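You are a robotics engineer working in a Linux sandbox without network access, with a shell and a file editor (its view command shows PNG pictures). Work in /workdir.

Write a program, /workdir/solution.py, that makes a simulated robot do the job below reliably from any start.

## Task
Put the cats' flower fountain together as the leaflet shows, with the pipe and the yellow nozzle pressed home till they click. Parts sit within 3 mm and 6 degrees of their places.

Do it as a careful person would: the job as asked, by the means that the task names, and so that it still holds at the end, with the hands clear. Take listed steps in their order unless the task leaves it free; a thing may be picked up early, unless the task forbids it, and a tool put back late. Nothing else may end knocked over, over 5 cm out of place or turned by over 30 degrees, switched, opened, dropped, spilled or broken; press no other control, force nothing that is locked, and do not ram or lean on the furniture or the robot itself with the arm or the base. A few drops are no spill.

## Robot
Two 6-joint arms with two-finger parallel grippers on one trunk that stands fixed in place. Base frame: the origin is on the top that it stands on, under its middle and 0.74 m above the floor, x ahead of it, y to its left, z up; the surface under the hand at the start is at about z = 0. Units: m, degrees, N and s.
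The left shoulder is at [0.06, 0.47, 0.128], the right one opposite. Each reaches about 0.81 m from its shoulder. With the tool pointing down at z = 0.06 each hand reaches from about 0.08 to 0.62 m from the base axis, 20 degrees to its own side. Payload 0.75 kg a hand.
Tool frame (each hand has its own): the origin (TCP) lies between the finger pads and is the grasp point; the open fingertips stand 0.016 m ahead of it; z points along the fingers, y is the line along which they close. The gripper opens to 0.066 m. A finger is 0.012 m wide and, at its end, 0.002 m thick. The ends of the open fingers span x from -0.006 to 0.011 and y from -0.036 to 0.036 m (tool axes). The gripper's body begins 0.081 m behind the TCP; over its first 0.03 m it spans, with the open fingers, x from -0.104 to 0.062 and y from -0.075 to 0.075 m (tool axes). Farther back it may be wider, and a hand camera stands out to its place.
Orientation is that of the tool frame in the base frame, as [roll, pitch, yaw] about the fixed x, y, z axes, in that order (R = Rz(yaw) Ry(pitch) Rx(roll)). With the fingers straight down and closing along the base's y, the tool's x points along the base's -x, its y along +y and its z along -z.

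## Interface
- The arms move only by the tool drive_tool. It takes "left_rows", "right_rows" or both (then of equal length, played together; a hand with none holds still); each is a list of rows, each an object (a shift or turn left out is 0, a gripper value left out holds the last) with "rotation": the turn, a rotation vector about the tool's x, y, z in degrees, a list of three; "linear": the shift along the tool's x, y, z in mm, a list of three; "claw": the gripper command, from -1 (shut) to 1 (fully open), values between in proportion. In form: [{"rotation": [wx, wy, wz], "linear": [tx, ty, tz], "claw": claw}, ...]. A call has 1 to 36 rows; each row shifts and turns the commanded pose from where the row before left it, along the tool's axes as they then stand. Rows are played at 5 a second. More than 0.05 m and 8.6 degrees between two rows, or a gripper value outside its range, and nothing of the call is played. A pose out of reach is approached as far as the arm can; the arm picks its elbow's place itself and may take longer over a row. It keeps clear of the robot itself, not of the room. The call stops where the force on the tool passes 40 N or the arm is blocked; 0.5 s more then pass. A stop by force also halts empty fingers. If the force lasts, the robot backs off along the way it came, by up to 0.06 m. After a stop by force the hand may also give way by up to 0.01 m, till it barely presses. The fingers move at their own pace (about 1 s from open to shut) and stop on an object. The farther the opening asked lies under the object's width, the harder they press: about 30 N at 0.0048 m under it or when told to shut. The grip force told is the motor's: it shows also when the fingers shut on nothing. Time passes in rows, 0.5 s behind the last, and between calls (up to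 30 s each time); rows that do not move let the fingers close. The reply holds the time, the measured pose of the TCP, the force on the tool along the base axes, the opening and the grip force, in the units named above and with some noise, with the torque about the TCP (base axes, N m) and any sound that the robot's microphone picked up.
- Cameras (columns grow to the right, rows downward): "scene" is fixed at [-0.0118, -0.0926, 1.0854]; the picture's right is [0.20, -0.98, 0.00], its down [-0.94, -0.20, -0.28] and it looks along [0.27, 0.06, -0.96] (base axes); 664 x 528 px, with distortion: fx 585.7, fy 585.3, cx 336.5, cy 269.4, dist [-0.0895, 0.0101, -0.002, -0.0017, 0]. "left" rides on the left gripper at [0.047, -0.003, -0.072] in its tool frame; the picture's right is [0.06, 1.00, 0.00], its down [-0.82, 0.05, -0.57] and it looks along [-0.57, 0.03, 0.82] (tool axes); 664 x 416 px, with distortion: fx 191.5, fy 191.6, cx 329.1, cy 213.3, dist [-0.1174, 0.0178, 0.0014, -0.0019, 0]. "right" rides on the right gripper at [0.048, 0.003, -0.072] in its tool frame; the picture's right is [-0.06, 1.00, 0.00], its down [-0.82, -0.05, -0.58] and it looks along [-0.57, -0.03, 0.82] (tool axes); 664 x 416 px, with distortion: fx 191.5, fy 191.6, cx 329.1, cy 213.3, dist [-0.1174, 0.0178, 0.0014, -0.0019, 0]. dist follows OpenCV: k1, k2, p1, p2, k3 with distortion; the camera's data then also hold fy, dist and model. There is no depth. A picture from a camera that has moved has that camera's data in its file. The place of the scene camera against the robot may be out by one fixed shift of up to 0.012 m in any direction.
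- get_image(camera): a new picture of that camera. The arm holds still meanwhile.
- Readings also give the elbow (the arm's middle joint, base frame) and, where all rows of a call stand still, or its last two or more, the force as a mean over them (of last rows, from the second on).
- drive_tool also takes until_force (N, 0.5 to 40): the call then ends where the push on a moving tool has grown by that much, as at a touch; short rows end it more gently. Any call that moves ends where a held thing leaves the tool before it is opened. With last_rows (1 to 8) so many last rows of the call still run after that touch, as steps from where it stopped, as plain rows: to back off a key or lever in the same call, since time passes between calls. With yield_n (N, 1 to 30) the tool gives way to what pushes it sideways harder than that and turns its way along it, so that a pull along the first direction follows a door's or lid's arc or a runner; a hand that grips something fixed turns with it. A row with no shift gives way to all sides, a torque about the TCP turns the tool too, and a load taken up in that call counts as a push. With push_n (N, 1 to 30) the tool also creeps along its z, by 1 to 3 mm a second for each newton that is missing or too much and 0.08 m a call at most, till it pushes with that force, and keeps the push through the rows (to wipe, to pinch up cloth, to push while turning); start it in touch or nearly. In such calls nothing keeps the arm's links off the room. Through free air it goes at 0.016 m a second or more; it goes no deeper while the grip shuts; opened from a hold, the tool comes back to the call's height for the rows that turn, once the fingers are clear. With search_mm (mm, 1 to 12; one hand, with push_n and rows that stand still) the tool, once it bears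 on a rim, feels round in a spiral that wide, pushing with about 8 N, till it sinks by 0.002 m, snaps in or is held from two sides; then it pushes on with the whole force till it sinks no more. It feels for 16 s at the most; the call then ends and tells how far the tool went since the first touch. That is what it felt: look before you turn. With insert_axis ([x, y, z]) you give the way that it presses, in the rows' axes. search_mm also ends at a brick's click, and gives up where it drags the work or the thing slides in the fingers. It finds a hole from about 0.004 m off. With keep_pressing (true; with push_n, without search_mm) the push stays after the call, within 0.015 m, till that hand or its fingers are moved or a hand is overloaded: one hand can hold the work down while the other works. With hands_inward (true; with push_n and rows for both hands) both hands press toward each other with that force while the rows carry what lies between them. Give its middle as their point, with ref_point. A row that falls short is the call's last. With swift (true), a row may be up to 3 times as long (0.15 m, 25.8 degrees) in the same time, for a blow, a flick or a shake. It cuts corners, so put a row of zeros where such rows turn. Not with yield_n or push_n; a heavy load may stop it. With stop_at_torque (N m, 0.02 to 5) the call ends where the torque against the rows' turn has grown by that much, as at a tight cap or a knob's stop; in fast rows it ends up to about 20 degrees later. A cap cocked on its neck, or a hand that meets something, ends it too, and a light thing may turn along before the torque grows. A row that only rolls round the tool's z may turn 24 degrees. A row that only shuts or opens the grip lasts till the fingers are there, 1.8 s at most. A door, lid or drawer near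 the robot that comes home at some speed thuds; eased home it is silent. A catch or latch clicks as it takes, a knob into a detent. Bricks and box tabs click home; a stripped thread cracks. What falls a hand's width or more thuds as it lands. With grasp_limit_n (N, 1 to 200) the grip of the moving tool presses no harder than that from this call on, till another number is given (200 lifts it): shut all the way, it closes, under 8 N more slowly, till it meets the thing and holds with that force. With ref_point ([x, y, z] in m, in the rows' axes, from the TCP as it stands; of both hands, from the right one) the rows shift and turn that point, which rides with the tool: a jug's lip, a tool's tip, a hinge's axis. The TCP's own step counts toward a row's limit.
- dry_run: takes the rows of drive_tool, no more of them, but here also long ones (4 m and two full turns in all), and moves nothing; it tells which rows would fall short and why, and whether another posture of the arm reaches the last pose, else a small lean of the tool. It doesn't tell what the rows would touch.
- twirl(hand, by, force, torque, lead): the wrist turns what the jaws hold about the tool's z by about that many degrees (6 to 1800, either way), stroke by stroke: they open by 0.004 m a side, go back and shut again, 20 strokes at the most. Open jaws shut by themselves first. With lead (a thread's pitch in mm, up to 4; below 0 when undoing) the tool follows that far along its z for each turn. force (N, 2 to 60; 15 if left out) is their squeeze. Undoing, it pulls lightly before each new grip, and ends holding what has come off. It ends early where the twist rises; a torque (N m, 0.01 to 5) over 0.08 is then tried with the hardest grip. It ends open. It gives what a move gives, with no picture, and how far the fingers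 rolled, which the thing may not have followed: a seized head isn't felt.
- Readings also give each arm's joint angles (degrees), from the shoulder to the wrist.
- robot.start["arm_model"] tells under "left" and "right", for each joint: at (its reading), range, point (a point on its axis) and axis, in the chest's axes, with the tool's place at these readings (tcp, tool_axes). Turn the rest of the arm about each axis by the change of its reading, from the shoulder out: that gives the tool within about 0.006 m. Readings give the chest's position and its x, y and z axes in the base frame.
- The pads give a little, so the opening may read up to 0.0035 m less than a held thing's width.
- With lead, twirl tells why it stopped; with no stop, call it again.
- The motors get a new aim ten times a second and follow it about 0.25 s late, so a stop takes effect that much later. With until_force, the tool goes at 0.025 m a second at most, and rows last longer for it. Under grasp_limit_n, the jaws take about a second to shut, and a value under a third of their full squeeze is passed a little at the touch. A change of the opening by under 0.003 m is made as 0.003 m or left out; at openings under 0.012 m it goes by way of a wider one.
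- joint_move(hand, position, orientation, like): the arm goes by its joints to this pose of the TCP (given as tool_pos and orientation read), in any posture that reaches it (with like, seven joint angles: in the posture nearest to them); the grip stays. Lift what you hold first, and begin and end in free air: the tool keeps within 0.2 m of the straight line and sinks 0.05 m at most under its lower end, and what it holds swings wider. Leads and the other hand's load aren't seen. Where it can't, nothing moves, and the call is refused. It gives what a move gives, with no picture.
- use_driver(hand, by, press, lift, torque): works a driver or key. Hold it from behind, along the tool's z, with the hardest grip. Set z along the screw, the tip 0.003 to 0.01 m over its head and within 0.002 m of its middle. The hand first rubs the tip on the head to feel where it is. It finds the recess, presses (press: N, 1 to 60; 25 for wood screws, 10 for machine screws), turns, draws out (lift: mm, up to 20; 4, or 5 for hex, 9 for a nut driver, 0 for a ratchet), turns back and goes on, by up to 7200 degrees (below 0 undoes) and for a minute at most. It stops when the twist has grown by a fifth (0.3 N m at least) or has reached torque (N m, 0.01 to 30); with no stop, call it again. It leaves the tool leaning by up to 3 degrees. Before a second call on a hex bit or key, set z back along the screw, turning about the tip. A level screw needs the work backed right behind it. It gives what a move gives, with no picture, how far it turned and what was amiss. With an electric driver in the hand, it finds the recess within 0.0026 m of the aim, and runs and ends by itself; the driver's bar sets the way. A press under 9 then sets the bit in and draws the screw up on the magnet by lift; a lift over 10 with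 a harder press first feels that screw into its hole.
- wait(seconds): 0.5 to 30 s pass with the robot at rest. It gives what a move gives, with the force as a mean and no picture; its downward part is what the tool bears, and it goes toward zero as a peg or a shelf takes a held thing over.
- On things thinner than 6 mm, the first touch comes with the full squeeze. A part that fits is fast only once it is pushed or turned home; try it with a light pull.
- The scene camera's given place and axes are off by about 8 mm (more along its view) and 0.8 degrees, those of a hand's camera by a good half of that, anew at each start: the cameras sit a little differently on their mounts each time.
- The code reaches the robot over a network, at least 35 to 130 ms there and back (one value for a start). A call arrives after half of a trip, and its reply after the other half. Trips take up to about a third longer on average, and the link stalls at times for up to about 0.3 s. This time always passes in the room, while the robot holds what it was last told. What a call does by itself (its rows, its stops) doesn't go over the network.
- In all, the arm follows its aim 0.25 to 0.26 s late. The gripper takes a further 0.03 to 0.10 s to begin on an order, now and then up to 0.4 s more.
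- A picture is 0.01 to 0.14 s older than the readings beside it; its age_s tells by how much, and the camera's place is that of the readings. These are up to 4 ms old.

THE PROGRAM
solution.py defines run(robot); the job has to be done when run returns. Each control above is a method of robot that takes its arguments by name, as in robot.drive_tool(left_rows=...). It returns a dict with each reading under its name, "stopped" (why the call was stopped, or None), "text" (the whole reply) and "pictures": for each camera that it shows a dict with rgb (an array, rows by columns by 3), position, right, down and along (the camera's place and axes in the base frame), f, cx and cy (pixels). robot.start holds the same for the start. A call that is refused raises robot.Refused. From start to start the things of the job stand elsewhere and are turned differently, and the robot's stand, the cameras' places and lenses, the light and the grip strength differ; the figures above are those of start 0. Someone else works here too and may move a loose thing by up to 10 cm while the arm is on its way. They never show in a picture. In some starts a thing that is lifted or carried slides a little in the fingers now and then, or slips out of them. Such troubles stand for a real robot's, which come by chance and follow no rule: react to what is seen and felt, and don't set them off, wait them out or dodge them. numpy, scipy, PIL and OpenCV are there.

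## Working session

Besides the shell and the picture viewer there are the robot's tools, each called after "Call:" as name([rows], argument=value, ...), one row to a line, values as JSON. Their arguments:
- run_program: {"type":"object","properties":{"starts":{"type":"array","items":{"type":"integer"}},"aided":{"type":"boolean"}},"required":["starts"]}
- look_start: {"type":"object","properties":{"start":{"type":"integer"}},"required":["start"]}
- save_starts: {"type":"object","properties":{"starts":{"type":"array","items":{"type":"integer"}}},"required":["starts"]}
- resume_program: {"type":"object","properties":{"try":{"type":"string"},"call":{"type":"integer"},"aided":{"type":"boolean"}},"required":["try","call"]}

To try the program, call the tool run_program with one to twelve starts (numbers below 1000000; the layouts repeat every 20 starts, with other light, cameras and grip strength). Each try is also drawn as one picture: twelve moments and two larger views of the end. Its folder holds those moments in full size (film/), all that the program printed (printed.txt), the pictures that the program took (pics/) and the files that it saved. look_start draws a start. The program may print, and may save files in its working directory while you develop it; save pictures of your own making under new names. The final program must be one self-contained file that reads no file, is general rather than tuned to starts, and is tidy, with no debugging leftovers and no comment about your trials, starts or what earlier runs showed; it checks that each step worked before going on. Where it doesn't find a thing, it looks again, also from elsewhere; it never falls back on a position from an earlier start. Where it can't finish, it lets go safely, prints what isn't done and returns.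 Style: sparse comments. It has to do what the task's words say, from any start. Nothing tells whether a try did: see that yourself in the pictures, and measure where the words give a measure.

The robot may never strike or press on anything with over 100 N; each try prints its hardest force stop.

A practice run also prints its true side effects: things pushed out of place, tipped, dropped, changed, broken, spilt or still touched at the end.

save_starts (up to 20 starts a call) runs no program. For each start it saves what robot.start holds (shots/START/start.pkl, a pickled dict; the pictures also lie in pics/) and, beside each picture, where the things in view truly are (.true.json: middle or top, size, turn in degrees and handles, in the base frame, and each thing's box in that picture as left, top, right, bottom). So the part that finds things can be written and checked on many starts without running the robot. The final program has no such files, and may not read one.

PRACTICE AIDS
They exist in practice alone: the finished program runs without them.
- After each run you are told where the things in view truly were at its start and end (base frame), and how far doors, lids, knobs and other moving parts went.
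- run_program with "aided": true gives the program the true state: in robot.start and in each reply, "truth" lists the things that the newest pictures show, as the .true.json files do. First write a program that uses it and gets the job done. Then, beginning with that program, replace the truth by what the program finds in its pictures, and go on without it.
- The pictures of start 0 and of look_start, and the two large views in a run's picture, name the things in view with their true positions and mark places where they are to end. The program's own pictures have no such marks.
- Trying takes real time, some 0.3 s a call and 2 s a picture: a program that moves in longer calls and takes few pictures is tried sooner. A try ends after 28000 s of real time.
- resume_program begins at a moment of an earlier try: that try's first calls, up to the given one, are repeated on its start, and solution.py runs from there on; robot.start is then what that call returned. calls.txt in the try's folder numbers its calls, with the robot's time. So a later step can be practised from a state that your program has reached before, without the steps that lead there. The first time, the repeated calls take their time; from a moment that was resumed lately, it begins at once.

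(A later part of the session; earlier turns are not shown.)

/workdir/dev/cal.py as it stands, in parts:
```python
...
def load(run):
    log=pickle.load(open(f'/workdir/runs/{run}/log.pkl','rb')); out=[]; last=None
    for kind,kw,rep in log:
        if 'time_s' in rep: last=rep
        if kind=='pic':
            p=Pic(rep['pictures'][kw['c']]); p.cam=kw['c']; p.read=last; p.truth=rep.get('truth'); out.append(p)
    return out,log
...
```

```bash
cd /workdir && cat dev/cal.py && cat dev/kin.py && cat dev/mont.py
```

```text
"""Dev tool: parametric edge models + multi-view fit, used to measure the parts."""
import numpy as np, cv2, pickle
from scipy.spatial.transform import Rotation as Rot
from scipy.optimize import least_squares
from mont import *
def T_(R=None,p=None):
    T=np.eye(4)
    if R is not None: T[:3,:3]=R
    if p is not None: T[:3,3]=p
    return T
def Rz(a): return Rot.from_euler('z',a,degrees=True).as_matrix()
def ap(T,P): return P@T[:3,:3].T+T[:3,3]
def ex(v): return T_(Rot.from_rotvec(v[3:]).as_matrix(),v[:3])
inv=np.linalg.inv
class Pic:
    def __init__(s,d):
        s.rgb=d['rgb']; s.f=d['f']; s.fy=d['fy']; s.c=np.array([d['cx'],d['cy']]); s.dist=np.array(d['dist'],float)
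        R=np.column_stack([d['right'],d['down'],d['along']]); u,_,vt=np.linalg.svd(R)
        s.T0=T_(u@vt,np.array(d['position'])*1000); s.T=s.T0.copy()
        s.im=cv2.GaussianBlur(s.rgb.astype(np.float32),(0,0),0.6)
    def proj(s,Pc):
        z=np.maximum(Pc[...,2],1e-3); x=Pc[...,0]/z; y=Pc[...,1]/z; r=x*x+y*y; k1,k2,p1,p2,k3=s.dist
        g=1+r*(k1+r*(k2+r*k3))
        return np.stack([(x*g+2*p1*x*y+p2*(r+2*x*x))*s.f,(y*g+p1*(r+2*y*y)+2*p2*x*y)*s.fy],-1)+s.c
    def ray(s,uv):
        K=np.array([[s.f,0,s.c[0]],[0,s.fy,s.c[1]],[0,0,1]])
        q=cv2.undistortPointsIter(np.array(uv,float).reshape(-1,1,2),K,s.dist,None,None,(3,100,1e-9)).reshape(-1,2)
        return np.column_stack([q,np.ones(len(q))])
    def rect(s,Tobj,z,ext,res,Tc=None):
        Tc=s.T if Tc is None else Tc
        xs=np.arange(ext[0],ext[1],res); ys=np.arange(ext[3],ext[2],-res)
        X,Y=np.meshgrid(xs,ys); P=np.stack([X,Y,np.full_like(X,z)],-1)
        uv=s.proj(ap(inv(Tc)@Tobj,P)).astype(np.float32)
        return cv2.remap(s.rgb,uv[...,0],uv[...,1],cv2.INTER_CUBIC)[...,::-1].copy()
def load(run):
    log=pickle.load(open(f'/workdir/runs/{run}/log.pkl','rb')); out=[]; last=None
    for kind,kw,rep in log:
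        if 'time_s' in rep: last=rep
        if kind=='pic':
            p=Pic(rep['pictures'][kw['c']]); p.cam=kw['c']; p.read=last; p.truth=rep.get('truth'); out.append(p)
    return out,log
def tool(rep,h): return T_(Rot.from_euler('xyz',rep[h+'_orientation'],degrees=True).as_matrix(),np.array(rep[h+'_tool_pos'])*1000)

def outline(cx,cy,hx,hy,r,n):
    """n=(points per x side, per y side, per corner)"""
    P=[];N=[]
    for k,(sx,sy) in enumerate([(1,1),(-1,1),(-1,-1),(1,-1)]):
        if n[2]:
            a=(k+(np.arange(n[2])+.5)/n[2])*np.pi/2; d=np.column_stack([np.cos(a),np.sin(a)])
            P.append(np.array([sx*(hx-r),sy*(hy-r)])+r*d);N.append(d)
        m=n[k%2]
        if m:
            t=((np.arange(m)+.5)/m*2-1)*0.92
            if k%2==0: P.append(np.column_stack([-sx*t*(hx-r),np.full(m,sy*hy)]));N.append(np.tile([0,sy],(m,1)))
            else: P.append(np.column_stack([np.full(m,sx*hx),-sy*t*(hy-r)]));N.append(np.tile([sx,0],(m,1)))
    return np.vstack(P)+[cx,cy],np.vstack(N).astype(float)
def prism(cx,cy,hx,hy,r,z0,z1,use,key,solid=True,step=3.0): return dict(g=np.array([cx,cy,hx,hy,r,z0,z1],float),use=use,key=key,solid=solid,step=step)
def cyl(cx,cy,r,z0,z1,use,key,**k): return prism(cx,cy,r,r,r,z0,z1,use,key,**k)
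def edges(prs,eye,ref=None):
    """use: s silhouette top, c crease top, b bottom, v verticals, h hole outline, o whole top outline"""
    out=[]
    for i,pr in enumerate(prs):
        cx,cy,hx,hy,r,z0,z1=pr['g']; g0=(ref or prs)[i]['g']; st=pr['step']
        n=(int(2*(g0[2]-g0[4])/st+.5),int(2*(g0[3]-g0[4])/st+.5),max(2,int(g0[4]*1.57/min(st,1.5)+.5)) if g0[4]>0 else 0)
        p,nn=outline(cx,cy,hx,hy,r,n); p0,_=outline(*g0[:5],n)
        front=((eye[:2]-p0)*nn).sum(1)>0
        tan=np.column_stack([-nn[:,1],nn[:,0],0*nn[:,0]]); n3=np.column_stack([nn,0*nn[:,0]])
        def add(m,z,key): out.append((np.column_stack([p,np.full(len(p),z)])[m],tan[m],n3[m],[key]*m.sum(),[i]*m.sum()))
        u=pr['use']
        if 's' in u: add(~front,z1,pr['key'])
        if 'c' in u: add(front,z1,'any')
        if 'b' in u: add(front,z0,pr['key'])
        if 'o' in u: add(front|True,z1,pr['key'])
        if 'v' in u:
            m=max(2,int((g0[6]-g0[5])/st)); zz=z0+(z1-z0)*(np.arange(m)+.5)/m
            C=np.array([[sx*(hx-r)+cx,sy*(hy-r)+cy] for sx in (1,-1) for sy in (1,-1)]); d=C-eye[:2]
            C0=np.array([[sx*(g0[2]-g0[4])+g0[0],sy*(g0[3]-g0[4])+g0[1]] for sx in (1,-1) for sy in (1,-1)]); d0=C0-eye[:2]
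            mid=g0[:2]-eye[:2]
            if abs(mid[0])>g0[2]+1 or abs(mid[1])>g0[3]+1:
                ang=np.arctan2(mid[0]*d0[:,1]-mid[1]*d0[:,0],d0@mid)
                for sg in (1,-1):
                    j=np.argmax(sg*ang); a=np.arctan2(d0[j,1],d0[j,0])+sg*(np.pi/2+np.arcsin(min(1,g0[4]/np.linalg.norm(d0[j]))))
                    e=np.array([np.cos(a),np.sin(a)]); q=C[j]+r*e
                    out.append((np.column_stack([np.tile(q,(m,1)),zz]),np.tile([0,0,1.],(m,1)),np.tile([*e,0],(m,1)),[pr['key']]*m,[i]*m))
    return [np.concatenate([np.asarray(o[k]) for o in out if len(o[0])]) for k in range(5)]
def hidden(P,eye,prs,shrink=0.4):
    h=np.zeros(len(P),bool); d=eye-P
    a=np.arange(16)*np.pi/8; n2=np.column_stack([np.cos(a),np.sin(a)])
    Np=np.vstack([np.column_stack([n2,0*a]),[0,0,1],[0,0,-1]])
    for pr in prs:
        cx,cy,hx,hy,r,z0,z1=pr['g']
        off=np.r_[n2@[cx,cy]+abs(n2)@[hx-r,hy-r]+r,z1,-z0]
        if pr['solid']=='well':
            q=P+d*((z1-P[:,2])/d[:,2])[:,None]
            h|=(P[:,2]<z1-5)&((P[:,:2]@n2.T<off[:16]).all(1))&((q[:,:2]@n2.T>off[:16]-2).any(1))
        elif pr['solid']:
            num=off-shrink-P@Np.T; den=d@Np.T; t=num/np.where(abs(den)<1e-9,1e-9,den)
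            h|=np.maximum(0,np.where(den<0,t,0).max(1))<np.minimum(1,np.where(den>=0,t,1).min(1))
    return h
KEYS={'blue':(-1,0,1,.25),'green':(-1,1,0,.25),'orange':(1,-1,0,.12),'yellow':(0,1,-1,.25),'light':(1/3,1/3,1/3,.15),'dark':(-1/3,-1/3,-1/3,.15),'grey':(-1,0,1,.15),'any':(0,0,0,1)}
def samp(im,uv): 
    sh=uv.shape[:-1]; u=uv.reshape(-1,sh[-1],2).astype(np.float32)
    return cv2.remap(im,u[...,0],u[...,1],cv2.INTER_CUBIC,borderMode=cv2.BORDER_REPLICATE).reshape(*sh,-1)
def fingers(pic):
    if not hasattr(pic,'fm'):
        g=pic.im.max(2); m=(g<75).astype(np.uint8); m[:160]=0; m=cv2.morphologyEx(m,cv2.MORPH_OPEN,np.ones((3,3)))
        f=np.zeros_like(m); h,w=m.shape
        cv2.fillPoly(f,[np.array([[0,195],[150,198],[262,168],[270,190],[225,416],[0,416]]),np.array([[664,195],[520,198],[388,168],[384,190],[440,416],[664,416]])],1)
        pic.fm=f>0
    return pic.fm
def view(pic,Tco,prs,others=()):
    eye=inv(Tco)[:3,3]; P,Tn,N,key,idx=edges(prs,eye)
    uv=pic.proj(ap(Tco,P)); t=pic.proj(ap(Tco,P+.1*Tn))-uv; L=np.linalg.norm(t,axis=1); n=np.column_stack([t[:,1],-t[:,0]])/np.maximum(L,1e-9)[:,None]
    o=pic.proj(ap(Tco,P+.1*N))-uv; n*=np.sign((o*n).sum(1))[:,None]
    h,w=pic.rgb.shape[:2]
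    ok=(ap(Tco,P)[:,2]>10)&(uv[:,0]>4)&(uv[:,0]<w-5)&(uv[:,1]>4)&(uv[:,1]<h-5)&~hidden(P,eye,prs)
    for T2,p2 in others:
        M=inv(T2)@Tco; ok&=~hidden(ap(M,P),inv(T2)[:3,3],p2)
    ui=np.clip(uv.round().astype(int),0,[w-1,h-1]); 
    if pic.cam!='scene': ok&=~fingers(pic)[ui[:,1],ui[:,0]]
    return P,uv,n,key,ok,eye
def response(pic,uv,n,key,L):
    s=np.arange(-L-2,L+2.01,.5); t=np.column_stack([-n[:,1],n[:,0]])
    pr=sum(samp(pic.im,uv[:,None]+s[None,:,None]*n[:,None]+k*t[:,None]) for k in (-1,0,1))/3
    g=np.linalg.norm(pr[:,5:-3]-pr[:,3:-5],axis=2)
    K=np.array([KEYS[k] for k in key]); f=(np.log(np.maximum(pr,0)+10)*K[:,None,:3]).sum(2)
    gate=np.clip((f[:,1:-7]-f[:,7:-1])/K[:,3:],0,1); gate[key=='any']=1
    return s[4:-4],g,gate
def measure(pic,uv,n,key,L,gmin=4):
    s,g,gate=response(pic,uv,n,key,L)
    pk=np.zeros_like(g); pk[:,1:-1]=(g[:,1:-1]>=g[:,2:])&(g[:,1:-1]>g[:,:-2])&(g[:,1:-1]>gmin)
    sc=pk*np.sqrt(g)*gate*np.exp(-.5*(s/(.7*L))**2); j=np.clip(sc.argmax(1),1,len(s)-2); i=np.arange(len(j))
    a,b,c=g[i,j-1],g[i,j],g[i,j+1]; d=s[j]+.25*(a-c)/np.minimum(a-2*b+c,-1e-6)
    return np.clip(d,-L,L),(sc[i,j]>0)*gate[i,j]*np.minimum(1,b/15)
def coarse(pic,objs,span=24):
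    """turn the camera so that the models' edges best meet the picture's"""
    V=[view(pic,inv(pic.T)@T,prs) for T,prs in objs]
    uv=np.vstack([v[1][v[4]] for v in V]);n=np.vstack([v[2][v[4]] for v in V]);key=np.concatenate([v[3][v[4]] for v in V])
    m=np.flatnonzero(key!='any'); m=m[::max(1,len(m)//250)]; uv,n,key=uv[m],n[m],key[m]
    s,g,gate=response(pic,uv,n,key,45); r=cv2.GaussianBlur((np.minimum(g/20,1)*gate).astype(np.float32),(17,1),3)
    rays=pic.ray(uv); A=np.radians(np.arange(-7,7.1,.5)); best=(-1,None)
    for c in np.radians(np.arange(-6,6.1,1)):
        rv=np.array([[a,b,c] for a in A for b in A]); R=Rot.from_rotvec(rv).as_matrix()
        d=((pic.proj(np.einsum('kij,nj->kni',R,rays))-uv)*n).sum(2)
        sc=r[np.arange(len(uv))[None],np.clip(((d-s[0])*2).round().astype(int),0,len(s)-1)].mean(1)
        if sc.max()>best[0]: best=(sc.max(),R[sc.argmax()])
    pic.T=pic.T@T_(best[1].T); return best[0]
def draw(pic,objs,scale=3,box=None):
    im=cv2.resize(pic.rgb[...,::-1],None,fx=scale,fy=scale,interpolation=cv2.INTER_CUBIC); U=[]
    for k,(T,prs) in enumerate(objs):
        P,uv,n,key,ok,_=view(pic,inv(pic.T)@T,prs,[(inv(pic.T)@t,p) for j,(t,p) in enumerate(objs) if j!=k])
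        for u in uv[ok]: cv2.circle(im,tuple((((u+.5)*scale-.5)*16).astype(int)),14,(255,0,255),-1,cv2.LINE_AA,4)
        U.append(uv[ok])
    U=np.vstack(U)
    if box is None: box=np.r_[np.maximum(U.min(0)-8,0),U.max(0)+8].astype(int)
    return im[box[1]*scale:box[3]*scale,box[0]*scale:box[2]*scale]
def fit(pics,world,models,par,free,Ls=(6,4,3,2,2),sig=(8,.1),osig=(.4,.006),verbose=True):
    """world: {label:(model name,T)}; pic.objs: labels"""
    labs=sorted({l for p in pics for l in p.objs}); W0={l:world[l][1].copy() for l in labs}; par0=dict(par)
    for L in Ls:
        obs=[]
        for ip,p in enumerate(pics):
            for l in p.objs:
                prs=models[world[l][0]](par)
                P,uv,n,key,ok,eye=view(p,inv(p.T)@world[l][1],prs,[(inv(p.T)@world[o][1],models[world[o][0]](par)) for o in p.objs if o!=l])
                if ok.sum()<3: continue
                d,w=measure(p,uv[ok],n[ok],key[ok],L)
                obs.append((ip,l,prs,eye,ok,uv[ok]+d[:,None]*n[ok],n[ok],w))
        nc=len(pics);no=len(labs)
        def unpack(x):
            q=dict(par); q.update({k:par[k]+x[6*nc+3*no+i] for i,k in enumerate(free)})
            return [p.T@ex(x[6*i:6*i+6]*[1,1,1,.01,.01,.01]) for i,p in enumerate(pics)],{l:world[l][1]@ex(np.array([x[6*nc+3*i],x[6*nc+3*i+1],0,0,0,.01*x[6*nc+3*i+2]])) for i,l in enumerate(labs)},q
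        cache={}
        def res(x):
            C,W,q=unpack(x); r=[]; kq=tuple(x[6*nc+3*no:])
            for io,(ip,l,prs,eye,ok,u,n,w) in enumerate(obs):
                m=models[world[l][0]](q); kk=(io,np.concatenate([a['g'] for a in m]).tobytes())
                if kk not in cache: cache[kk]=edges(m,eye,prs)[0][ok]
                r.append(w*((pics[ip].proj(ap(inv(C[ip])@W[l],cache[kk]))-u)*n).sum(1))
            r=np.concatenate(r); res.n=len(r); s=max(.3,L/6); r=np.sign(r)*s*np.sqrt(np.log1p((r/s)**2))/.5
            pr=[]
            for c,p in zip(C,pics): D=inv(p.T0)@c; pr+=[D[:3,3]/sig[0],Rot.from_matrix(D[:3,:3]).as_rotvec()/sig[1]]
            for l in labs: D=inv(W0[l])@W[l]; pr+=[D[:2,3]/osig[0],[np.arctan2(D[1,0],D[0,0])/osig[1]]]
            pr.append([(q[k]-par0[k])/5 for k in free])
            return np.concatenate([r]+pr)
        x=np.zeros(6*nc+3*no+len(free))
        sol=least_squares(res,x,max_nfev=8,diff_step=None,method='trf',x_scale=1.0)
        C,W,q=unpack(sol.x); par.update(q)
        for p,c in zip(pics,C): p.T=c
        for l in labs: world[l]=(world[l][0],W[l])
    sd=np.sqrt(np.diag(np.linalg.inv(sol.jac.T@sol.jac)))
    if verbose: print('median |r|',np.round(np.median(abs(sol.fun[:res.n]))*.5,3),' '.join(f'{k}={par[k]:.2f}({sd[6*nc+3*no+i]:.2f})' for i,k in enumerate(free)))
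def truth_world(truth):
    names={'fountain basin':'basin','fountain pump':'pump','intake sponge':'sponge','filter holder':'holder','carbon filter':'filter','fountain cover':'cover','fountain flower':'flower','riser pipe':'pipe','yellow nozzle':'nozzle'}
    W={}
    for t in truth:
        if t['name'] in names:
            n=names[t['name']]; l=n if n not in W else n+'2'
            W[l]=(n,T_(Rz(t['yaw']),[t['centre'][0]*1000,t['centre'][1]*1000,t['foot_top_z'][0]*1000]))
    return W
def err(p):
    Tt=tool(p.read,p.cam); D=p.T@inv(p.T0); return np.round(ap(D,Tt[:3,3])-Tt[:3,3],1),np.round(Rot.from_matrix(D[:3,:3]).as_rotvec(degrees=True),2),np.round(p.T[:3,3]-p.T0[:3,3],1)
PAR=dict(c_r=12,c_z=10,c_hub=18,c_hole=7,c_sx=85,c_sy=40,c_sw=2,c_sl=12,c_top=28,
 h_x=93.5,h_y=73.5,h_r=9,h_z=3,h_hub=13,h_hole=7,h_top=27,h_px=58,h_phx=31,h_phy=63,h_pz=8,
 f_z=8,f_hx=7,f_hy=15,f_top=24,p_z=30,p_sx=-8,p_so=9.5,p_si=6.5,p_top=41,
 w_R=19,w_r=9.5,w_z=16,w_hub=10,w_hole=6.5,w_top=18,n_r=11,n_z=18,i_r=6,i_in=4,
 b_r=15,b_z=85,b_x=100,b_y=80,b_ax=8,b_ahx=23,b_hy=20,b_bx=46,b_bhx=14,b_fz=8,b_lx=88,b_ly=48,b_lz=55)
MOD=dict(
 cover=lambda q:[prism(0,0,100,80,q['c_r'],0,q['c_z'],'s','green',step=4),cyl(0,0,q['c_hub'],q['c_z'],q['c_top'],'c','any'),cyl(0,0,q['c_hole'],0,q['c_top'],'o','dark',solid=False)]+[prism(sx*q['c_sx'],k*q['c_sy'],q['c_sw'],q['c_sl'],0,0,q['c_z'],'o','dark',solid=False) for sx in (1,-1) for k in (-1,0,1)],
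 holder=lambda q:[prism(0,0,q['h_x'],q['h_y'],q['h_r'],0,q['h_z'],'sb','grey',step=4),cyl(0,0,q['h_hub'],q['h_z'],q['h_top'],'sc','any'),cyl(0,0,q['h_hole'],0,q['h_top'],'o','dark',solid=False)],
 filter=lambda q:[prism(0,0,28,60,0,0,q['f_z'],'sb','grey'),prism(0,0,q['f_hx'],q['f_hy'],0,q['f_z'],q['f_top'],'sbcv','green',step=2)],
 pump=lambda q:[prism(0,0,20,17,0,0,q['p_z'],'sbcv','dark',step=2),cyl(q['p_sx'],0,q['p_so'],q['p_z'],q['p_top'],'o','light'),cyl(q['p_sx'],0,q['p_si'],0,q['p_top'],'o','dark',solid=False)],
 sponge=lambda q:[prism(0,0,11,17,0,0,30,'sbcv','orange',step=2)],
 flower=lambda q:[cyl(q['w_R']*np.cos(a),q['w_R']*np.sin(a),q['w_r'],q['w_z']-4,q['w_z'],'s','grey') for a in np.arange(6)*np.pi/3]+[cyl(0,0,q['w_hub'],0,q['w_top'],'','any'),cyl(0,0,q['w_hole'],0,q['w_top'],'o','dark',solid=False)],
 nozzle=lambda q:[cyl(0,0,q['n_r'],0,q['n_z'],'sbv','yellow')],
 pipe=lambda q:[cyl(0,0,q['i_r'],25,98,'sv','grey'),cyl(0,0,q['i_in'],0,98,'o','dark',solid=False)],
 basin=lambda q:[prism(0,0,q['b_x'],q['b_y'],q['b_r'],0,q['b_z'],'s','blue',solid='well',step=4)])
def cell(cx,hx,hy,w,z0,z1,step=3,outer='o'): return [prism(cx,0,hx,hy,0,z0,z1,'o','dark',solid=False,step=step),prism(cx,0,hx+w,hy+w,0,z0,z1,outer,'light',solid=False,step=step)]
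PAR.update(b_ax=8,b_ahx=21,b_hy=18,b_w=2.5,b_bx=47,b_bhx=12,b_fz=8,b_lx=88,b_ly=45,b_lz=55,h_px=58,h_phx=29,h_phy=61,h_pw=2.5,h_pz=8,f_cx=13,f_cy=14,f_b=4)
MOD['basin']=lambda q:[prism(0,0,q['b_x'],q['b_y'],q['b_r'],0,q['b_z'],'s','blue',solid='well',step=4)]+cell(q['b_ax'],q['b_ahx'],q['b_hy'],q['b_w'],3,q['b_fz'])+cell(q['b_bx'],q['b_bhx'],q['b_hy'],q['b_w'],3,q['b_fz'])
MOD['holder']=lambda q:[prism(0,0,q['h_x'],q['h_y'],q['h_r'],0,q['h_z'],'sb','grey',step=4),cyl(0,0,q['h_hub'],q['h_z'],q['h_top'],'sc','any'),cyl(0,0,q['h_hole'],0,q['h_top'],'o','dark',solid=False)]+sum([cell(s*q['h_px'],q['h_phx'],q['h_phy'],q['h_pw'],3,q['h_pz'],4) for s in (1,-1)],[])
def jac(pic,Pc,n):
    g=np.stack([((pic.proj(Pc+.01*e)-pic.proj(Pc-.01*e))*n).sum(1)/.02 for e in np.eye(3)],1); return g
def bundle(pics,W,par,Ls=(6,4,3,2,2),osig=(.3,.005),move=True):
    labs=sorted(W); W0={l:W[l][1].copy() for l in labs}; M={l:MOD[W[l][0]](par) for l in labs}; nc=len(pics); N=6*nc+3*len(labs)
    for L in Ls:
        obs=[]
        for i,p in enumerate(pics):
            for j,l in enumerate(labs):
                if l not in p.objs: continue
                P,uv,n,key,ok,eye=view(p,inv(p.T)@W[l][1],M[l],[(inv(p.T)@W[o][1],M[o]) for o in p.objs if o!=l and o in('basin','pipe','pump')])
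                if ok.sum()<5: continue
                d,w=measure(p,uv[ok],n[ok],key[ok],L); obs.append((i,j,P[ok],uv[ok]+d[:,None]*n[ok],n[ok],w))
        for it in range(3):
            H=np.zeros((N,N)); b=np.zeros(N)
            for p in pics: p.res=[]
            for i,j,P,u,n,w in obs:
                p=pics[i]; Tco=inv(p.T)@W[labs[j]][1]; Pc=ap(Tco,P); r=((p.proj(Pc)-u)*n).sum(1); g=jac(p,Pc,n); go=g@Tco[:3,:3]
                J=np.column_stack([-g,-np.cross(Pc,g),go[:,:2],np.cross(P,go)[:,2]]); ww=w**2/(1+(r/max(.3,L/6))**2)/.25; ix=np.r_[6*i:6*i+6,6*nc+3*j:6*nc+3*j+3]
                H[np.ix_(ix,ix)]+=J.T@(J*ww[:,None]); b[ix]-=J.T@(ww*r); p.res.append(abs(r[w>.3]))
            for i,p in enumerate(pics):
                D=inv(p.T0)@p.T; s=np.r_[[8]*3,[.1]*3]; ix=np.arange(6*i,6*i+6); H[ix,ix]+=1/s**2; b[ix]-=np.r_[D[:3,3],Rot.from_matrix(D[:3,:3]).as_rotvec()]/s**2
            for j,l in enumerate(labs):
                D=inv(W0[l])@W[l][1]; s=np.array([osig[0],osig[0],osig[1]])*(1 if move else 1e-3); ix=6*nc+3*j+np.arange(3); H[ix,ix]+=1/s**2; b[ix]-=np.r_[D[:2,3],np.arctan2(D[1,0],D[0,0])]/s**2
            x=np.linalg.solve(H,b)
            for i,p in enumerate(pics): p.T=p.T@ex(x[6*i:6*i+6]); p.H=H[6*i:6*i+6,6*i:6*i+6].copy()
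            for j,l in enumerate(labs): v=x[6*nc+3*j:][:3]; W[l]=(W[l][0],W[l][1]@ex(np.array([v[0],v[1],0,0,0,v[2]])))
    for p in pics: r=np.concatenate(p.res); p.q=((r<.5).mean(),len(r))
from cal import *
class Kin:
    def __init__(s,start,h):
        m=start['arm_model'][h]; k=[0,1,3,4,5,6]; ch=np.array(start['chest position'])*1000
        s.q0=np.radians(np.array(m['at'])[k]); s.pt=np.array(m['point'])[k]*1000+ch; s.ax=np.array(m['axis'])[k]; s.ax/=np.linalg.norm(s.ax,axis=1)[:,None]
        u,_,vt=np.linalg.svd(np.array(m['tool_axes']).T); s.M=T_(u@vt,np.array(m['tcp'])*1000+ch)
    def fk(s,q):
        T=np.eye(4); A=[];P=[]
        for i in range(6):
            A.append(T[:3,:3]@s.ax[i]);P.append(ap(T,s.pt[i]))
            R=Rot.from_rotvec(s.ax[i]*(q[i]-s.q0[i])).as_matrix(); T=T@T_(R,s.pt[i]-R@s.pt[i])
        T=T@s.M; A=np.array(A);P=np.array(P)
        return T,np.vstack([np.cross(A,T[:3,3]-P).T,A.T])
    def ik(s,G,q):
        q=q.copy()
        for _ in range(20):
            T,J=s.fk(q); e=np.r_[G[:3,3]-T[:3,3],Rot.from_matrix(G[:3,:3]@T[:3,:3].T).as_rotvec()]; q+=np.linalg.solve(J,e)
        return q
def jr(rep,h): return np.radians(np.array(rep[h+'_joint angles'])[[0,1,3,4,5,6]])
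import sys,cv2,numpy as np,glob
def mont(ims,cols,out='/tmp/a.png'):
    h=max(i.shape[0] for i in ims); w=max(i.shape[1] for i in ims)
    ims=[cv2.copyMakeBorder(i,0,h-i.shape[0],0,w-i.shape[1],cv2.BORDER_CONSTANT) for i in ims]
    while len(ims)%cols: ims.append(np.zeros_like(ims[0]))
    cv2.imwrite(out,np.vstack([np.hstack(ims[i:i+cols]) for i in range(0,len(ims),cols)]))
def crop(im,box,s):
    x0,y0,x1,y1=box
    return cv2.resize(im[y0:y1,x0:x1],None,fx=s,fy=s,interpolation=cv2.INTER_CUBIC)
```

View /workdir/start0/pics/000_scene.png

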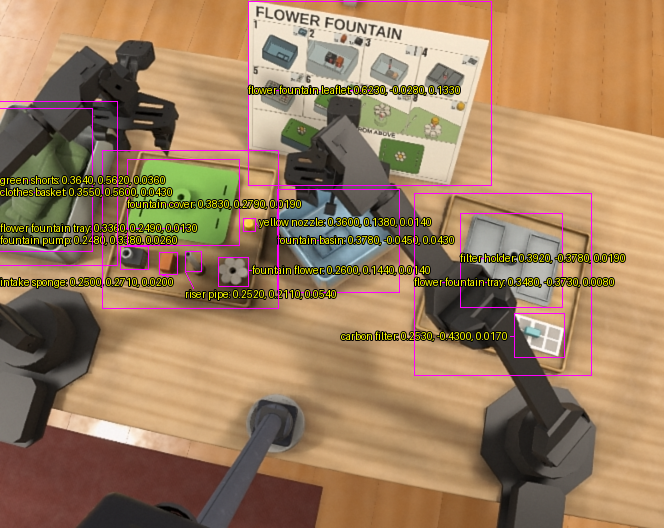

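```bash
cd /workdir && ls runs/007_start1/pics | head -80; python -c "
import pickle,numpy as np
s=pickle.load(open('shots/0/start.pkl','rb'))
print(s.keys()); print(s['arm_model']['left']); print(s['arm_model']['right']); print({k:(v if k!='rgb' else v.shape) for k,v in s['pictures']['left'].items()})
print(pickle.load(open('dev/par2.pkl','rb')))
"; cat shots/0/pics/000_scene.true.json | head -c 3000; cat dev/c6.py
```

```text
000_left.json
000_left.png
000_right.json
000_right.png
000_scene.json
000_scene.png
003_scene.json
003_scene.png
005_left.json
005_left.png
007_left.json
007_left.png
010_left.json
010_left.png
012_left.json
012_left.png
015_left.json
015_left.png
017_left.json
017_left.png
020_left.json
020_left.png
022_left.json
022_left.png
026_left.json
026_left.png
029_left.json
029_left.png
032_left.json
032_left.png
036_left.json
036_left.png
039_left.json
039_left.png
042_left.json
042_left.png
045_left.json
045_left.png
047_left.json
047_left.png
049_left.json
049_left.png
051_left.json
051_left.png
054_left.json
054_left.png
056_left.json
056_left.png
059_left.json
059_left.png
061_left.json
061_left.png
063_left.json
063_left.png
066_left.json
066_left.png
068_left.json
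068_left.png
071_left.json
071_left.png
073_left.json
073_left.png
075_left.json
075_left.png
078_left.json
078_left.png
081_left.json
081_left.png
084_left.json
084_left.png
088_left.json
088_left.png
091_left.json
091_left.png
094_left.json
094_left.png
098_left.json
098_left.png
100_left.json
100_left.png
dict_keys(['stopped', 'text', 'time_s', 'left_tool_pos', 'left_orientation', 'left_force', 'left_wrist_torque', 'left_width', 'left_grasp_force', 'left_joint angles', 'left_elbow', 'right_tool_pos', 'right_orientation', 'right_force', 'right_wrist_torque', 'right_width', 'right_grasp_force', 'right_joint angles', 'right_elbow', 'chest position', 'chest axes', 'pictures', 'arm_model'])
{'at': [28.74, 3.57, 0.0, 84.55, 0.1, 93.03, 28.64], 'range': [[-175.0, 175.0], [-104.0, 70.0], [0.0, 0.0], [2.0, 178.0], [-175.0, 175.0], [-105.0, 126.0], [-175.0, 175.0]], 'point': [[0.06, 0.47, -0.048], [0.06, 0.47, 0.0], [0.06, 0.47, 0.0], [0.1285, 0.4324, 0.2957], [0.3038, 0.3363, 0.3023], [0.3914, 0.2883, 0.3056], [0.3895, 0.2891, 0.2008]], 'axis': [[0.0, 0.0, -1.0], [0.4808, 0.8768, 0.0], [0.0, 0.0, 0.0], [0.4808, 0.8768, 0.0], [-0.8764, 0.4805, -0.0328], [0.4808, 0.8768, -0.0017], [0.0184, -0.0082, 0.9998]], 'slides': [False, False, False, False, False, False, False], 'tcp': [0.3878, 0.2899, 0.1059], 'tool_axes': [[-0.9998, 0.0009, 0.0176], [0.0011, 1.0, 0.0082], [-0.0176, 0.0082, -0.9998]]}
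{'at': [56.04, 45.48, 0.0, 17.8, 0.07, 118.06, 55.47], 'range': [[-175.0, 175.0], [-104.0, 70.0], [0.0, 0.0], [2.0, 178.0], [-175.0, 175.0], [-105.0, 126.0], [-175.0, 175.0]], 'point': [[0.06, -0.47, -0.048], [0.06, -0.47, 0.0], [0.06, -0.47, 0.0], [0.2028, -0.2579, 0.1679], [0.3026, -0.1098, 0.2579], [0.3525, -0.0357, 0.3028], [0.351, -0.0377, 0.1981]], 'axis': [[0.0, 0.0, 1.0], [-0.8295, 0.5586, 0.0], [0.0, 0.0, 0.0], [-0.8295, 0.5586, 0.0], [0.4989, 0.7409, 0.4497], [-0.8298, 0.5581, 0.0011], [-0.0139, -0.0188, -0.9997]], 'slides': [False, False, False, False, False, False, False], 'tcp': [0.3498, -0.0394, 0.1031], 'tool_axes': [[-0.9999, -0.0097, 0.0133], [-0.0099, 0.9998, -0.0186], [-0.0131, -0.0188, -0.9997]]}
{'position': array([0.3404, 0.2856, 0.3054]), 'right': array([-0.0572,  0.9983,  0.0098]), 'down': array([0.8265, 0.0419, 0.5613]), 'along': array([ 0.56  ,  0.0401, -0.8275]), 'f': 191.5, 'cx': 329.1, 'cy': 213.3, 'fy': 191.6, 'dist': array([-0.1174,  0.0178,  0.0014, -0.0019,  0.    ]), 'model': 'radial', 'age_s': 0.12, 'rgb': (416, 664, 3)}
{'c_r': np.float64(16.268516872723573), 'c_z': np.float64(10.202776588832279), 'c_hub': np.float64(19.09077570805984), 'c_hole': np.float64(6.9691281974421155), 'c_sx': np.float64(78.23562908064511), 'c_sy': np.float64(36.14086174898807), 'c_sw': np.float64(1.8643461382198636), 'c_sl': np.float64(11.046567139573533), 'c_top': np.float64(28.11178772816162), 'h_x': 93.5, 'h_y': 73.5, 'h_r': np.float64(12.965306566167287), 'h_z': np.float64(3.948189091235247), 'h_hub': np.float64(13.609053197880119), 'h_hole': np.float64(7.05821302418672), 'h_top': 27, 'h_px': np.float64(56.4759865704558), 'h_phx': np.float64(29.27390529283133), 'h_phy': np.float64(61.31360884738334), 'h_pz': np.float64(9.082967644151152), 'f_z': np.float64(8.461525770530086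), 'f_hx': np.float64(6.544635002342992), 'f_hy': np.float64(13.458171334178385), 'f_top': np.float64(23.463072723480987), 'p_z': np.float64(29.82419504841346), 'p_sx': np.float64(-7.9433946990643935), 'p_so': np.float64(9.947146964643563), 'p_si': np.float64(6.517959137603112), 'p_top': np.float64(40.88613773385871), 'w_R': np.float64(18.571808625592944), 'w_r': np.float64(9.5236598460777), 'w_z': np.float64(16.953158435397224), 'w_hub': np.float64(10.0), 'w_hole': np.float64(6.618559132315772), 'w_top': np.float64(18.291422209449017), 'n_r': np.float64(10.724131270718889), 'n_z': np.float64(14.04836422565714), 'i_r': np.float64(6.159796370904815), 'i_in': np.float64(3.8500880030769307), 'b_r': np.float64(15.268611263886061), 'b_z': np.float64(84.90302125841276), 'b_x': 100, 'b_y': 80, 'b_ax': np.float64(8.01798376337382), 'b_ahx': np.float64(21.25245616861902), 'b_hy': np.float64(18.20474521382858), 'b_bx': np.float64(46.823247525401015), 'b_bhx': np.float64(12.066287513434423), 'b_fz': np.float64(13.26985064502861), 'b_lx': 88, 'b_ly': 45, 'b_lz': 55, 'b_w': np.float64(2.120080366685934), 'h_pw': np.float64(2.20021470005855), 'f_cx': 13, 'f_cy': 14, 'f_b': 4}
{"time_s": 0.0, "things": [{"name": "fountain basin", "centre": [0.378, -0.045, 0.043], "size": [0.2, 0.16, 0.086], "yaw": 136.0, "tilt": 0, "foot_top_z": [0.0, 0.086], "box": [277, 189, 399, 292]}, {"name": "fountain pump", "centre": [0.248, 0.338, 0.026], "size": [0.04, 0.034, 0.041], "yaw": -88.0, "tilt": 0, "foot_top_z": [0.005, 0.046], "box": [120, 246, 148, 269]}, {"name": "intake sponge", "centre": [0.25, 0.271, 0.02], "size": [0.022, 0.034, 0.03], "yaw": -88.0, "tilt": 0, "foot_top_z": [0.005, 0.035], "box": [159, 252, 177, 274]}, {"name": "filter holder", "centre": [0.392, -0.378, 0.019], "size": [0.187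, 0.147, 0.027], "yaw": -96.0, "tilt": 0, "foot_top_z": [0.005, 0.032], "box": [460, 213, 562, 307]}, {"name": "carbon filter", "centre": [0.268, -0.295, 0.017], "size": [0.056, 0.12, 0.024], "yaw": -6.0, "tilt": 0, "foot_top_z": [0.005, 0.029]}, {"name": "carbon filter", "centre": [0.253, -0.43, 0.017], "size": [0.056, 0.12, 0.024], "yaw": -6.0, "tilt": 0, "foot_top_z": [0.005, 0.029], "box": [514, 313, 564, 357]}, {"name": "fountain cover", "centre": [0.383, 0.279, 0.019], "size": [0.2, 0.16, 0.028], "yaw": -88.0, "tilt": 0, "foot_top_z": [0.005, 0.033], "box": [127, 159, 239, 245]}, {"name": "fountain flower", "centre": [0.26, 0.144, 0.014], "size": [0.057, 0.052, 0.018], "yaw": -88.0, "tilt": 0, "foot_top_z": [0.005, 0.023], "box": [218, 257, 248, 286]}, {"name": "riser pipe", "centre": [0.252, 0.211, 0.054], "size": [0.012, 0.012, 0.098], "yaw": -88.0, "tilt": 0, "foot_top_z": [0.005, 0.103], "box": [185, 251, 201, 271]}, {"name": "yellow nozzle", "centre": [0.36, 0.138, 0.014], "size": [0.022, 0.022, 0.018], "yaw": -88.0, "tilt": 0, "foot_top_z": [0.005, 0.023], "box": [243, 218, 255, 231]}, {"name": "flower fountain tray", "centre": [0.336, 0.249, 0.013], "size": [0.29, 0.29, 0.025], "yaw": -88.0, "tilt": 0, "foot_top_z": [0.0, 0.025], "box": [102, 150, 278, 308]}, {"name": "flower fountain leaflet", "centre": [0.623, -0.028, 0.133], "size": [0.42, 0.193, 0.265], "yaw": -90.0, "tilt": 0, "foot_top_z": [0.0, 0.265], "box": [248, 1, 491, 185]}, {"name": "green shorts", "centre": [0.364, 0.562, 0.036], "corners": [[0.458, 0.505, 0.019], [0.484, 0.66, 0.014], [0.239, 0.651, 0.022], [0.216, 0.494, 0.05]], "top_z": 0.1, "own_corners": [[0.404, 0.61, 0.005], [0.294, 0.591, 0.005], [0.277, 0.613, 0.03], [0.407, 0.653, 0.009]], "lies_open": 0.19, "neck": [0.279, 0.57, 0.049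], "box": [-13, 108, 92, 251]}, {"name": "clothes basket", "centre": [0.355, 0.56, 0.043], "size": [0.216, 0.288, 0.085], "yaw": -90.0, "tilt": 0, "foot_top_z": [0.0, 0.085], "box": [-13, 101, 117, 265]}, {"name": "flower fountain tray", "centre": [0.348, -0.373, 0.008], "size": [0.29, 0.29, 0.016], "yaw": -96.0, "tilt": 0, "foot_top_z": [0.0, 0.016], "box": [414, 193, 591, 375]}]}from kin import *
np.set_printoptions(precision=2,suppress=True,linewidth=220,floatmode='fixed',sign=' ')
cams=[]
for run,pri in (('007_start1',{'left':[-.58,3.04,3],'right':[-.33,1.87,0]}),('007_start10',{'left':[-4.57,-1.21,1],'right':[-3.39,-2.18,0]})):
    pics,log=load(run)
    for h in ('left','right'):
        A=[p for p in pics if p.cam==h]; S=[A[i] for i in (14,15,16,18,0,2,20,22)]
        M=inv(tool(S[3].read,h))@S[3].T0; cams.append((S,M,np.array(pri[h],float)))
def fedges(g,w):
    xa,xb,xc,xd,yd,yc,y0=g; th=2; P=[];T=[];N=[]
    for s in (1,-1):
        y=s*(w/2+y0)
        for a,b,t,n in (([xa,y,16],[xb,y,16],np.linspace(.2,.8,5),[0,-s,0]),([xb,y,16],[xc,y+s*yc,-40],np.linspace(.08,.7,14),[0,-s,0]),([xa,y+s*th,16],[xd,y+s*yd,-40],np.linspace(.05,.45,14),[1,0,1])):
            a=np.array(a,float);b=np.array(b,float); P.append(a+t[:,None]*(b-a)); T.append(np.tile((b-a)/np.linalg.norm(b-a),(len(t),1))); N.append(np.tile(n,(len(t),1)))
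    return np.vstack(P),np.vstack(T),np.vstack(N)
x=np.r_[7.9,-1.85,-9,20,23.5,3,.27,np.concatenate([np.r_[c[2],0,0,0] for c in cams])]
def mount(x,i): v=x[7+6*i:][:6]; M=cams[i][1]; return T_(Rot.from_rotvec(np.radians(v[3:])).as_matrix()@M[:3,:3],M[:3,3]+v[:3])
for L in (16,12,8,6,4,3,2,2):
    obs=[]
    for i,(S,M,pr) in enumerate(cams):
        Tc=inv(mount(x,i))
        for p in S:
            w=p.read[p.cam+'_width']*1000; P,T,N=fedges(x[:7],w); uv=p.proj(ap(Tc,P)); t=p.proj(ap(Tc,P+.1*T))-uv; n=np.column_stack([t[:,1],-t[:,0]]); n/=np.linalg.norm(n,axis=1)[:,None]
            n*=np.sign(((p.proj(ap(Tc,P+.1*N))-uv)*n).sum(1))[:,None]; d,ww=measure(p,uv,n,np.array(['dark']*len(uv)),L); obs.append((i,p,w,uv+d[:,None]*n,n,ww*(w>10 or L<5)))
    def res(x):
        r=np.concatenate([ww*((p.proj(ap(inv(mount(x,i)),fedges(x[:7],w)[0]))-u)*n).sum(1) for i,p,w,u,n,ww in obs]); s=max(.3,L/5); res.n=len(r)
        return np.r_[np.sign(r)*s*np.sqrt(np.log1p((r/s)**2)),np.concatenate([(x[7+6*i:][:6]-np.r_[c[2],0,0,0])/[.3,.3,4,.3,.3,.3] for i,c in enumerate(cams)])]
    sol=least_squares(res,x); x=sol.x
print(x[:7],np.median(abs(sol.fun[:res.n]))); print(x[7:].reshape(-1,6))
for i in range(4): print(mount(x,i)[:3,3])
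ims=[]
for i,k in ((0,3),(2,1),(3,3),(1,0)):
    p=cams[i][0][k]; im=cv2.resize((255*(p.rgb[...,::-1]/255.)**.6).astype(np.uint8),None,fx=2,fy=2,interpolation=cv2.INTER_CUBIC)
    for u in p.proj(ap(inv(mount(x,i)),fedges(x[:7],p.read[p.cam+'_width']*1000)[0])): cv2.circle(im,tuple((((u+.5)*2-.5)*16).astype(int)),14,(255,0,255),-1,cv2.LINE_AA,4)
    ims.append(im[300:620,340:1000])
mont(ims,2)
```

```bash
cd /workdir && cat dev/e4.py && head -c 1500 runs/006_start0/calls.txt && python - <<'E'
import json,collections
for s in range(20):
    t=json.load(open(f'shots/{s}/pics/000_scene.true.json'))['things']
    print(s,[(x['name'].split()[-1][:6],[int(v*1000) for v in x['centre'][:2]],x.get('yaw')) for x in t if x['name'].split()[-1] in('basin','tray','basket','pump','leaflet') or not any(k in x['name'] for k in('fountain','sponge','filter','pipe','nozzle','shorts'))])
E
```

```text
def run(robot):
    x = X(robot); K={h:Kin(robot.start,h) for h in ('left','right')}; rng=np.random.default_rng(0)
    home={'left':[0.3,0.4,0.22],'right':[0.3,-0.4,0.22]}
    def goq(h,q,tag,pad=0,n=None,claw=None,**kw):
        T=K[h].fk(q)[0]; p0,R0=x.cmd[h]; x.cmd[h]=(T[:3,3],T[:3,:3])
        rows=x.rows(p0,R0,T[:3,3],T[:3,:3],**kw)+[{}]*pad
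        if claw is not None: rows[0]['claw']=claw
        return x.keep('q',robot.drive_tool(**{h+'_rows':rows}),h=h,q=q,tag=tag)
    def qm(h):
        p,R=x.pose(h); return K[h].ik(T_(R,p),jr(x.last,h))
    D=np.radians([.3,.45,.45,.1,.1,.3]); out=[]
    try:
        for h in home: x.go(h,home[h],DOWN)
        for h,p in (('right',[0.33,-0.05,0.16]),('left',[0.33,0.0,0.16])):
            x.go(h,p,DOWN); c=K[h].ik(T_(DOWN,np.array(p)),jr(x.last,h)); s=np.zeros(6)
            for mode in ('plain','play','pick'):
                E=[]
                for t in range(8):
                    G=T_(DOWN,np.array(p)+rng.uniform(-.01,.01,3)); e=[]
                    for it in range(6):
                        q=qm(h); dq=K[h].ik(G,q)-q
                        if mode=='plain': dc=dq
                        elif mode=='play': dc=np.where(abs(dq)>np.radians(.04),dq+np.sign(dq)*D-s,0)
                        else:
                            J=K[h].fk(q)[1]; W=np.array([1000,1000,300,60,60,40.]); A=J*W[:,None]; b=A@dq; best=None
                            for m in range(1,64):
                                on=np.array([(m>>j)&1 for j in range(6)],bool); d=np.zeros(6); d[on]=np.linalg.lstsq(A[:,on],b,rcond=None)[0]
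                                sig=on*(np.radians(.04)+.25*abs(np.sign(d)*D-s)); cost=((A@d-b)**2).sum()+((A*sig)**2).sum()
                                if best is None or cost<best[0]: best=(cost,np.where(on,d+np.sign(d)*D-s,0))
                            dc=best[1]
                        c=c+dc; goq(h,c,mode,step=.008); s=np.clip(s+dc-(qm(h)-q),-D,D)
                        e.append((x.pose(h)[0]-G[:3,3])*1000)
                    E.append(e)
                E=np.array(E); print(h,mode,'xy rms',np.sqrt((E[...,:2]**2).sum(2).mean(0)).round(2),'z',np.sqrt((E[...,2]**2).mean(0)).round(2))
            x.go(h,home[h],DOWN)
        h='right'; x.go(h,[0.2,-0.1,0.2],DOWN); robot.drive_tool(right_rows=[{'claw':-1}]); x.go(h,[0.2,-0.1,0.04],DOWN)
        for z in list(np.arange(.03,-.035,-.005))+[0,.03]:
            r=x.go(h,[0.2,-0.1,z],DOWN)
            if r['stopped']: break
        x.go(h,[0.2,-0.1,0.2],DOWN)
    finally:
        x.save()
1 1.6 s drive_tool
2 4.8 s drive_tool
3 7.8 s drive_tool
4 8.8 s drive_tool
5 9.6 s drive_tool
6 10.4 s drive_tool
7 11.1 s drive_tool
8 11.9 s drive_tool
9 12.7 s drive_tool
10 14.1 s drive_tool
11 14.8 s drive_tool
12 15.6 s drive_tool
13 16.5 s drive_tool
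14 17.3 s drive_tool
15 18.1 s drive_tool
16 19.1 s drive_tool
17 19.9 s drive_tool
18 20.6 s drive_tool
19 21.4 s drive_tool
20 22.2 s drive_tool
21 23.0 s drive_tool
22 24.0 s drive_tool
23 24.9 s drive_tool
24 25.7 s drive_tool
25 26.5 s drive_tool
26 27.3 s drive_tool
27 28.1 s drive_tool
28 29.4 s drive_tool
29 30.2 s drive_tool
30 31.0 s drive_tool
31 31.8 s drive_tool
32 32.6 s drive_tool
33 33.3 s drive_tool
34 34.5 s drive_tool
35 35.5 s drive_tool
36 36.3 s drive_tool
37 37.1 s drive_tool
38 37.8 s drive_tool
39 38.6 s drive_tool
40 39.6 s drive_tool
41 40.4 s drive_tool
42 41.2 s drive_tool
43 42.0 s drive_tool
44 42.8 s drive_tool
45 43.5 s drive_tool
46 44.5 s drive_tool
47 45.3 s drive_tool
48 46.1 s drive_tool
49 46.9 s drive_tool
50 47.6 s drive_tool
51 48.4 s drive_tool
52 49.4 s drive_tool
53 50.2 s drive_tool
54 51.1 s drive_tool
55 51.9 s drive_tool
56 52.7 s drive_tool
57 53.7 s drive_tool
58 54.9 s drive_tool
59 55.6 s drive_tool
60 56.4 s drive_tool
61 57.2 s drive_tool
62 58.0 s drive_tool
63 59.2 s drive_tool
64 60.1 s drive_tool
65 61.1 s drive_tool
66 61.9 s drive_tool
67 62.7 s drive_tool
68 63.5 s drive_tool
69 64.2 s drive_tool
70 65.0 s drive_tool
71 65.8 s drive_tool
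72 66.6 s drive_tool
730 [('basin', [378, -45], 136.0), ('pump', [248, 338], -88.0), ('tray', [336, 249], -88.0), ('leafle', [623, -28], -90.0), ('basket', [355, 560], -90.0), ('tray', [348, -373], -96.0)]
1 [('basin', [280, -30], -154.0), ('pump', [259, 357], -90.0), ('tray', [344, 264], -90.0), ('leafle', [614, 25], -93.0), ('basket', [355, 560], -90.0), ('tray', [346, -381], -83.0)]
2 [('basin', [356, -48], -6.0), ('pump', [226, 331], -78.0), ('tray', [329, 259], -78.0), ('basket', [355, 560], -90.0), ('leafle', [625, -40], -90.0), ('tray', [362, -379], -91.0)]
3 [('basin', [314, -39], -6.0), ('pump', [276, 359], -91.0), ('tray', [360, 266], -91.0), ('leafle', [626, -57], -90.0), ('tray', [348, -373], -92.0), ('basket', [355, 560], -90.0)]
4 [('basin', [324, -110], 88.0), ('pump', [263, 293], -91.0), ('tray', [346, 199], -91.0), ('leafle', [625, -90], -90.0), ('tray', [365, -387], -89.0), ('basket', [355, 510], -90.0)]
5 [('basin', [319, -53], 92.0), ('pump', [270, 307], -90.0), ('tray', [355, 215], -90.0), ('leafle', [623, -71], -90.0), ('basket', [355, 510], -90.0), ('tray', [345, -352], -95.0)]
6 [('basin', [288, 61], -99.0), ('pump', [265, 463], -91.0), ('tray', [351, -274], -86.0), ('tray', [347, 369], -91.0)]
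7 [('basin', [331, 57], -98.0), ('pump', [226, 439], -91.0), ('tray', [306, -271], -87.0), ('tray', [309, 345], -91.0), ('basket', [305, 660], -90.0)]
8 [('basin', [372, -29], -1.0), ('pump', [270, 357], -90.0), ('leafle', [622, 5], -89.0), ('tray', [355, 265], -90.0), ('tray', [356, -351], -89.0)]
9 [('basin', [292, -45], 38.0), ('pump', [280, 367], -94.0), ('leafle', [625, -40], -90.0), ('tray', [359, 270], -94.0), ('tray', [353, -373], -94.0)]
10 [('basin', [304, -22], 84.0), ('pump', [270, 357], -90.0), ('tray', [355, 265], -90.0), ('leafle', [625, -40], -90.0), ('tray', [357, -319], -86.0), ('basket', [355, 560], -90.0)]
11 [('basin', [378, -119], 95.0), ('pump', [247, 298], -85.0), ('tray', [340, 215], -85.0), ('leafle', [614, -140], -90.0), ('tray', [352, -393], -90.0), ('basket', [355, 510], -90.0)]
12 [('basin', [284, -47], -112.0), ('pump', [271, 337], -89.0), ('tray', [358, 247], -89.0), ('leafle', [625, -17], -90.0), ('tray', [350, -356], -91.0), ('basket', [355, 560], -90.0)]
13 [('basin', [346, -62], 172.0), ('pump', [265, 303], -92.0), ('tray', [346, 208], -92.0), ('leafle', [628, -84], -90.0), ('basket', [355, 510], -90.0), ('tray', [350, -387], -94.0)]
14 [('basin', [400, -72], -179.0), ('pump', [247, 338], -87.0), ('tray', [337, 250], -87.0), ('leafle', [625, -40], -90.0), ('tray', [351, -348], -97.0), ('basket', [355, 560], -90.0)]
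15 [('basin', [370, -100], 3.0), ('pump', [262, 274], -90.0), ('tray', [347, 182], -90.0), ('tray', [349, -380], -91.0), ('leafle', [619, -168], -91.0), ('basket', [355, 460], -90.0)]
16 [('basin', [339, -35], -170.0), ('pump', [268, 366], -88.0), ('tray', [356, 278], -88.0), ('basket', [355, 560], -90.0), ('leafle', [625, -40], -90.0), ('tray', [357, -299], -91.0)]
17 [('basin', [403, -41], 172.0), ('pump', [270, 307], -90.0), ('tray', [355, 215], -90.0), ('leafle', [625, -90], -90.0), ('tray', [347, -328], -87.0), ('basket', [355, 510], -90.0)]
18 [('basin', [367, -108], -20.0), ('pump', [272, 282], -92.0), ('tray', [353, 187], -92.0), ('leafle', [625, -90], -90.0), ('tray', [346, -438], -82.0)]
19 [('basin', [300, -31], 29.0), ('pump', [270, 357], -90.0), ('tray', [355, 265], -90.0), ('leafle', [618, -72], -91.0), ('basket', [355, 560], -90.0), ('tray', [355, -345], -90.0)]
```

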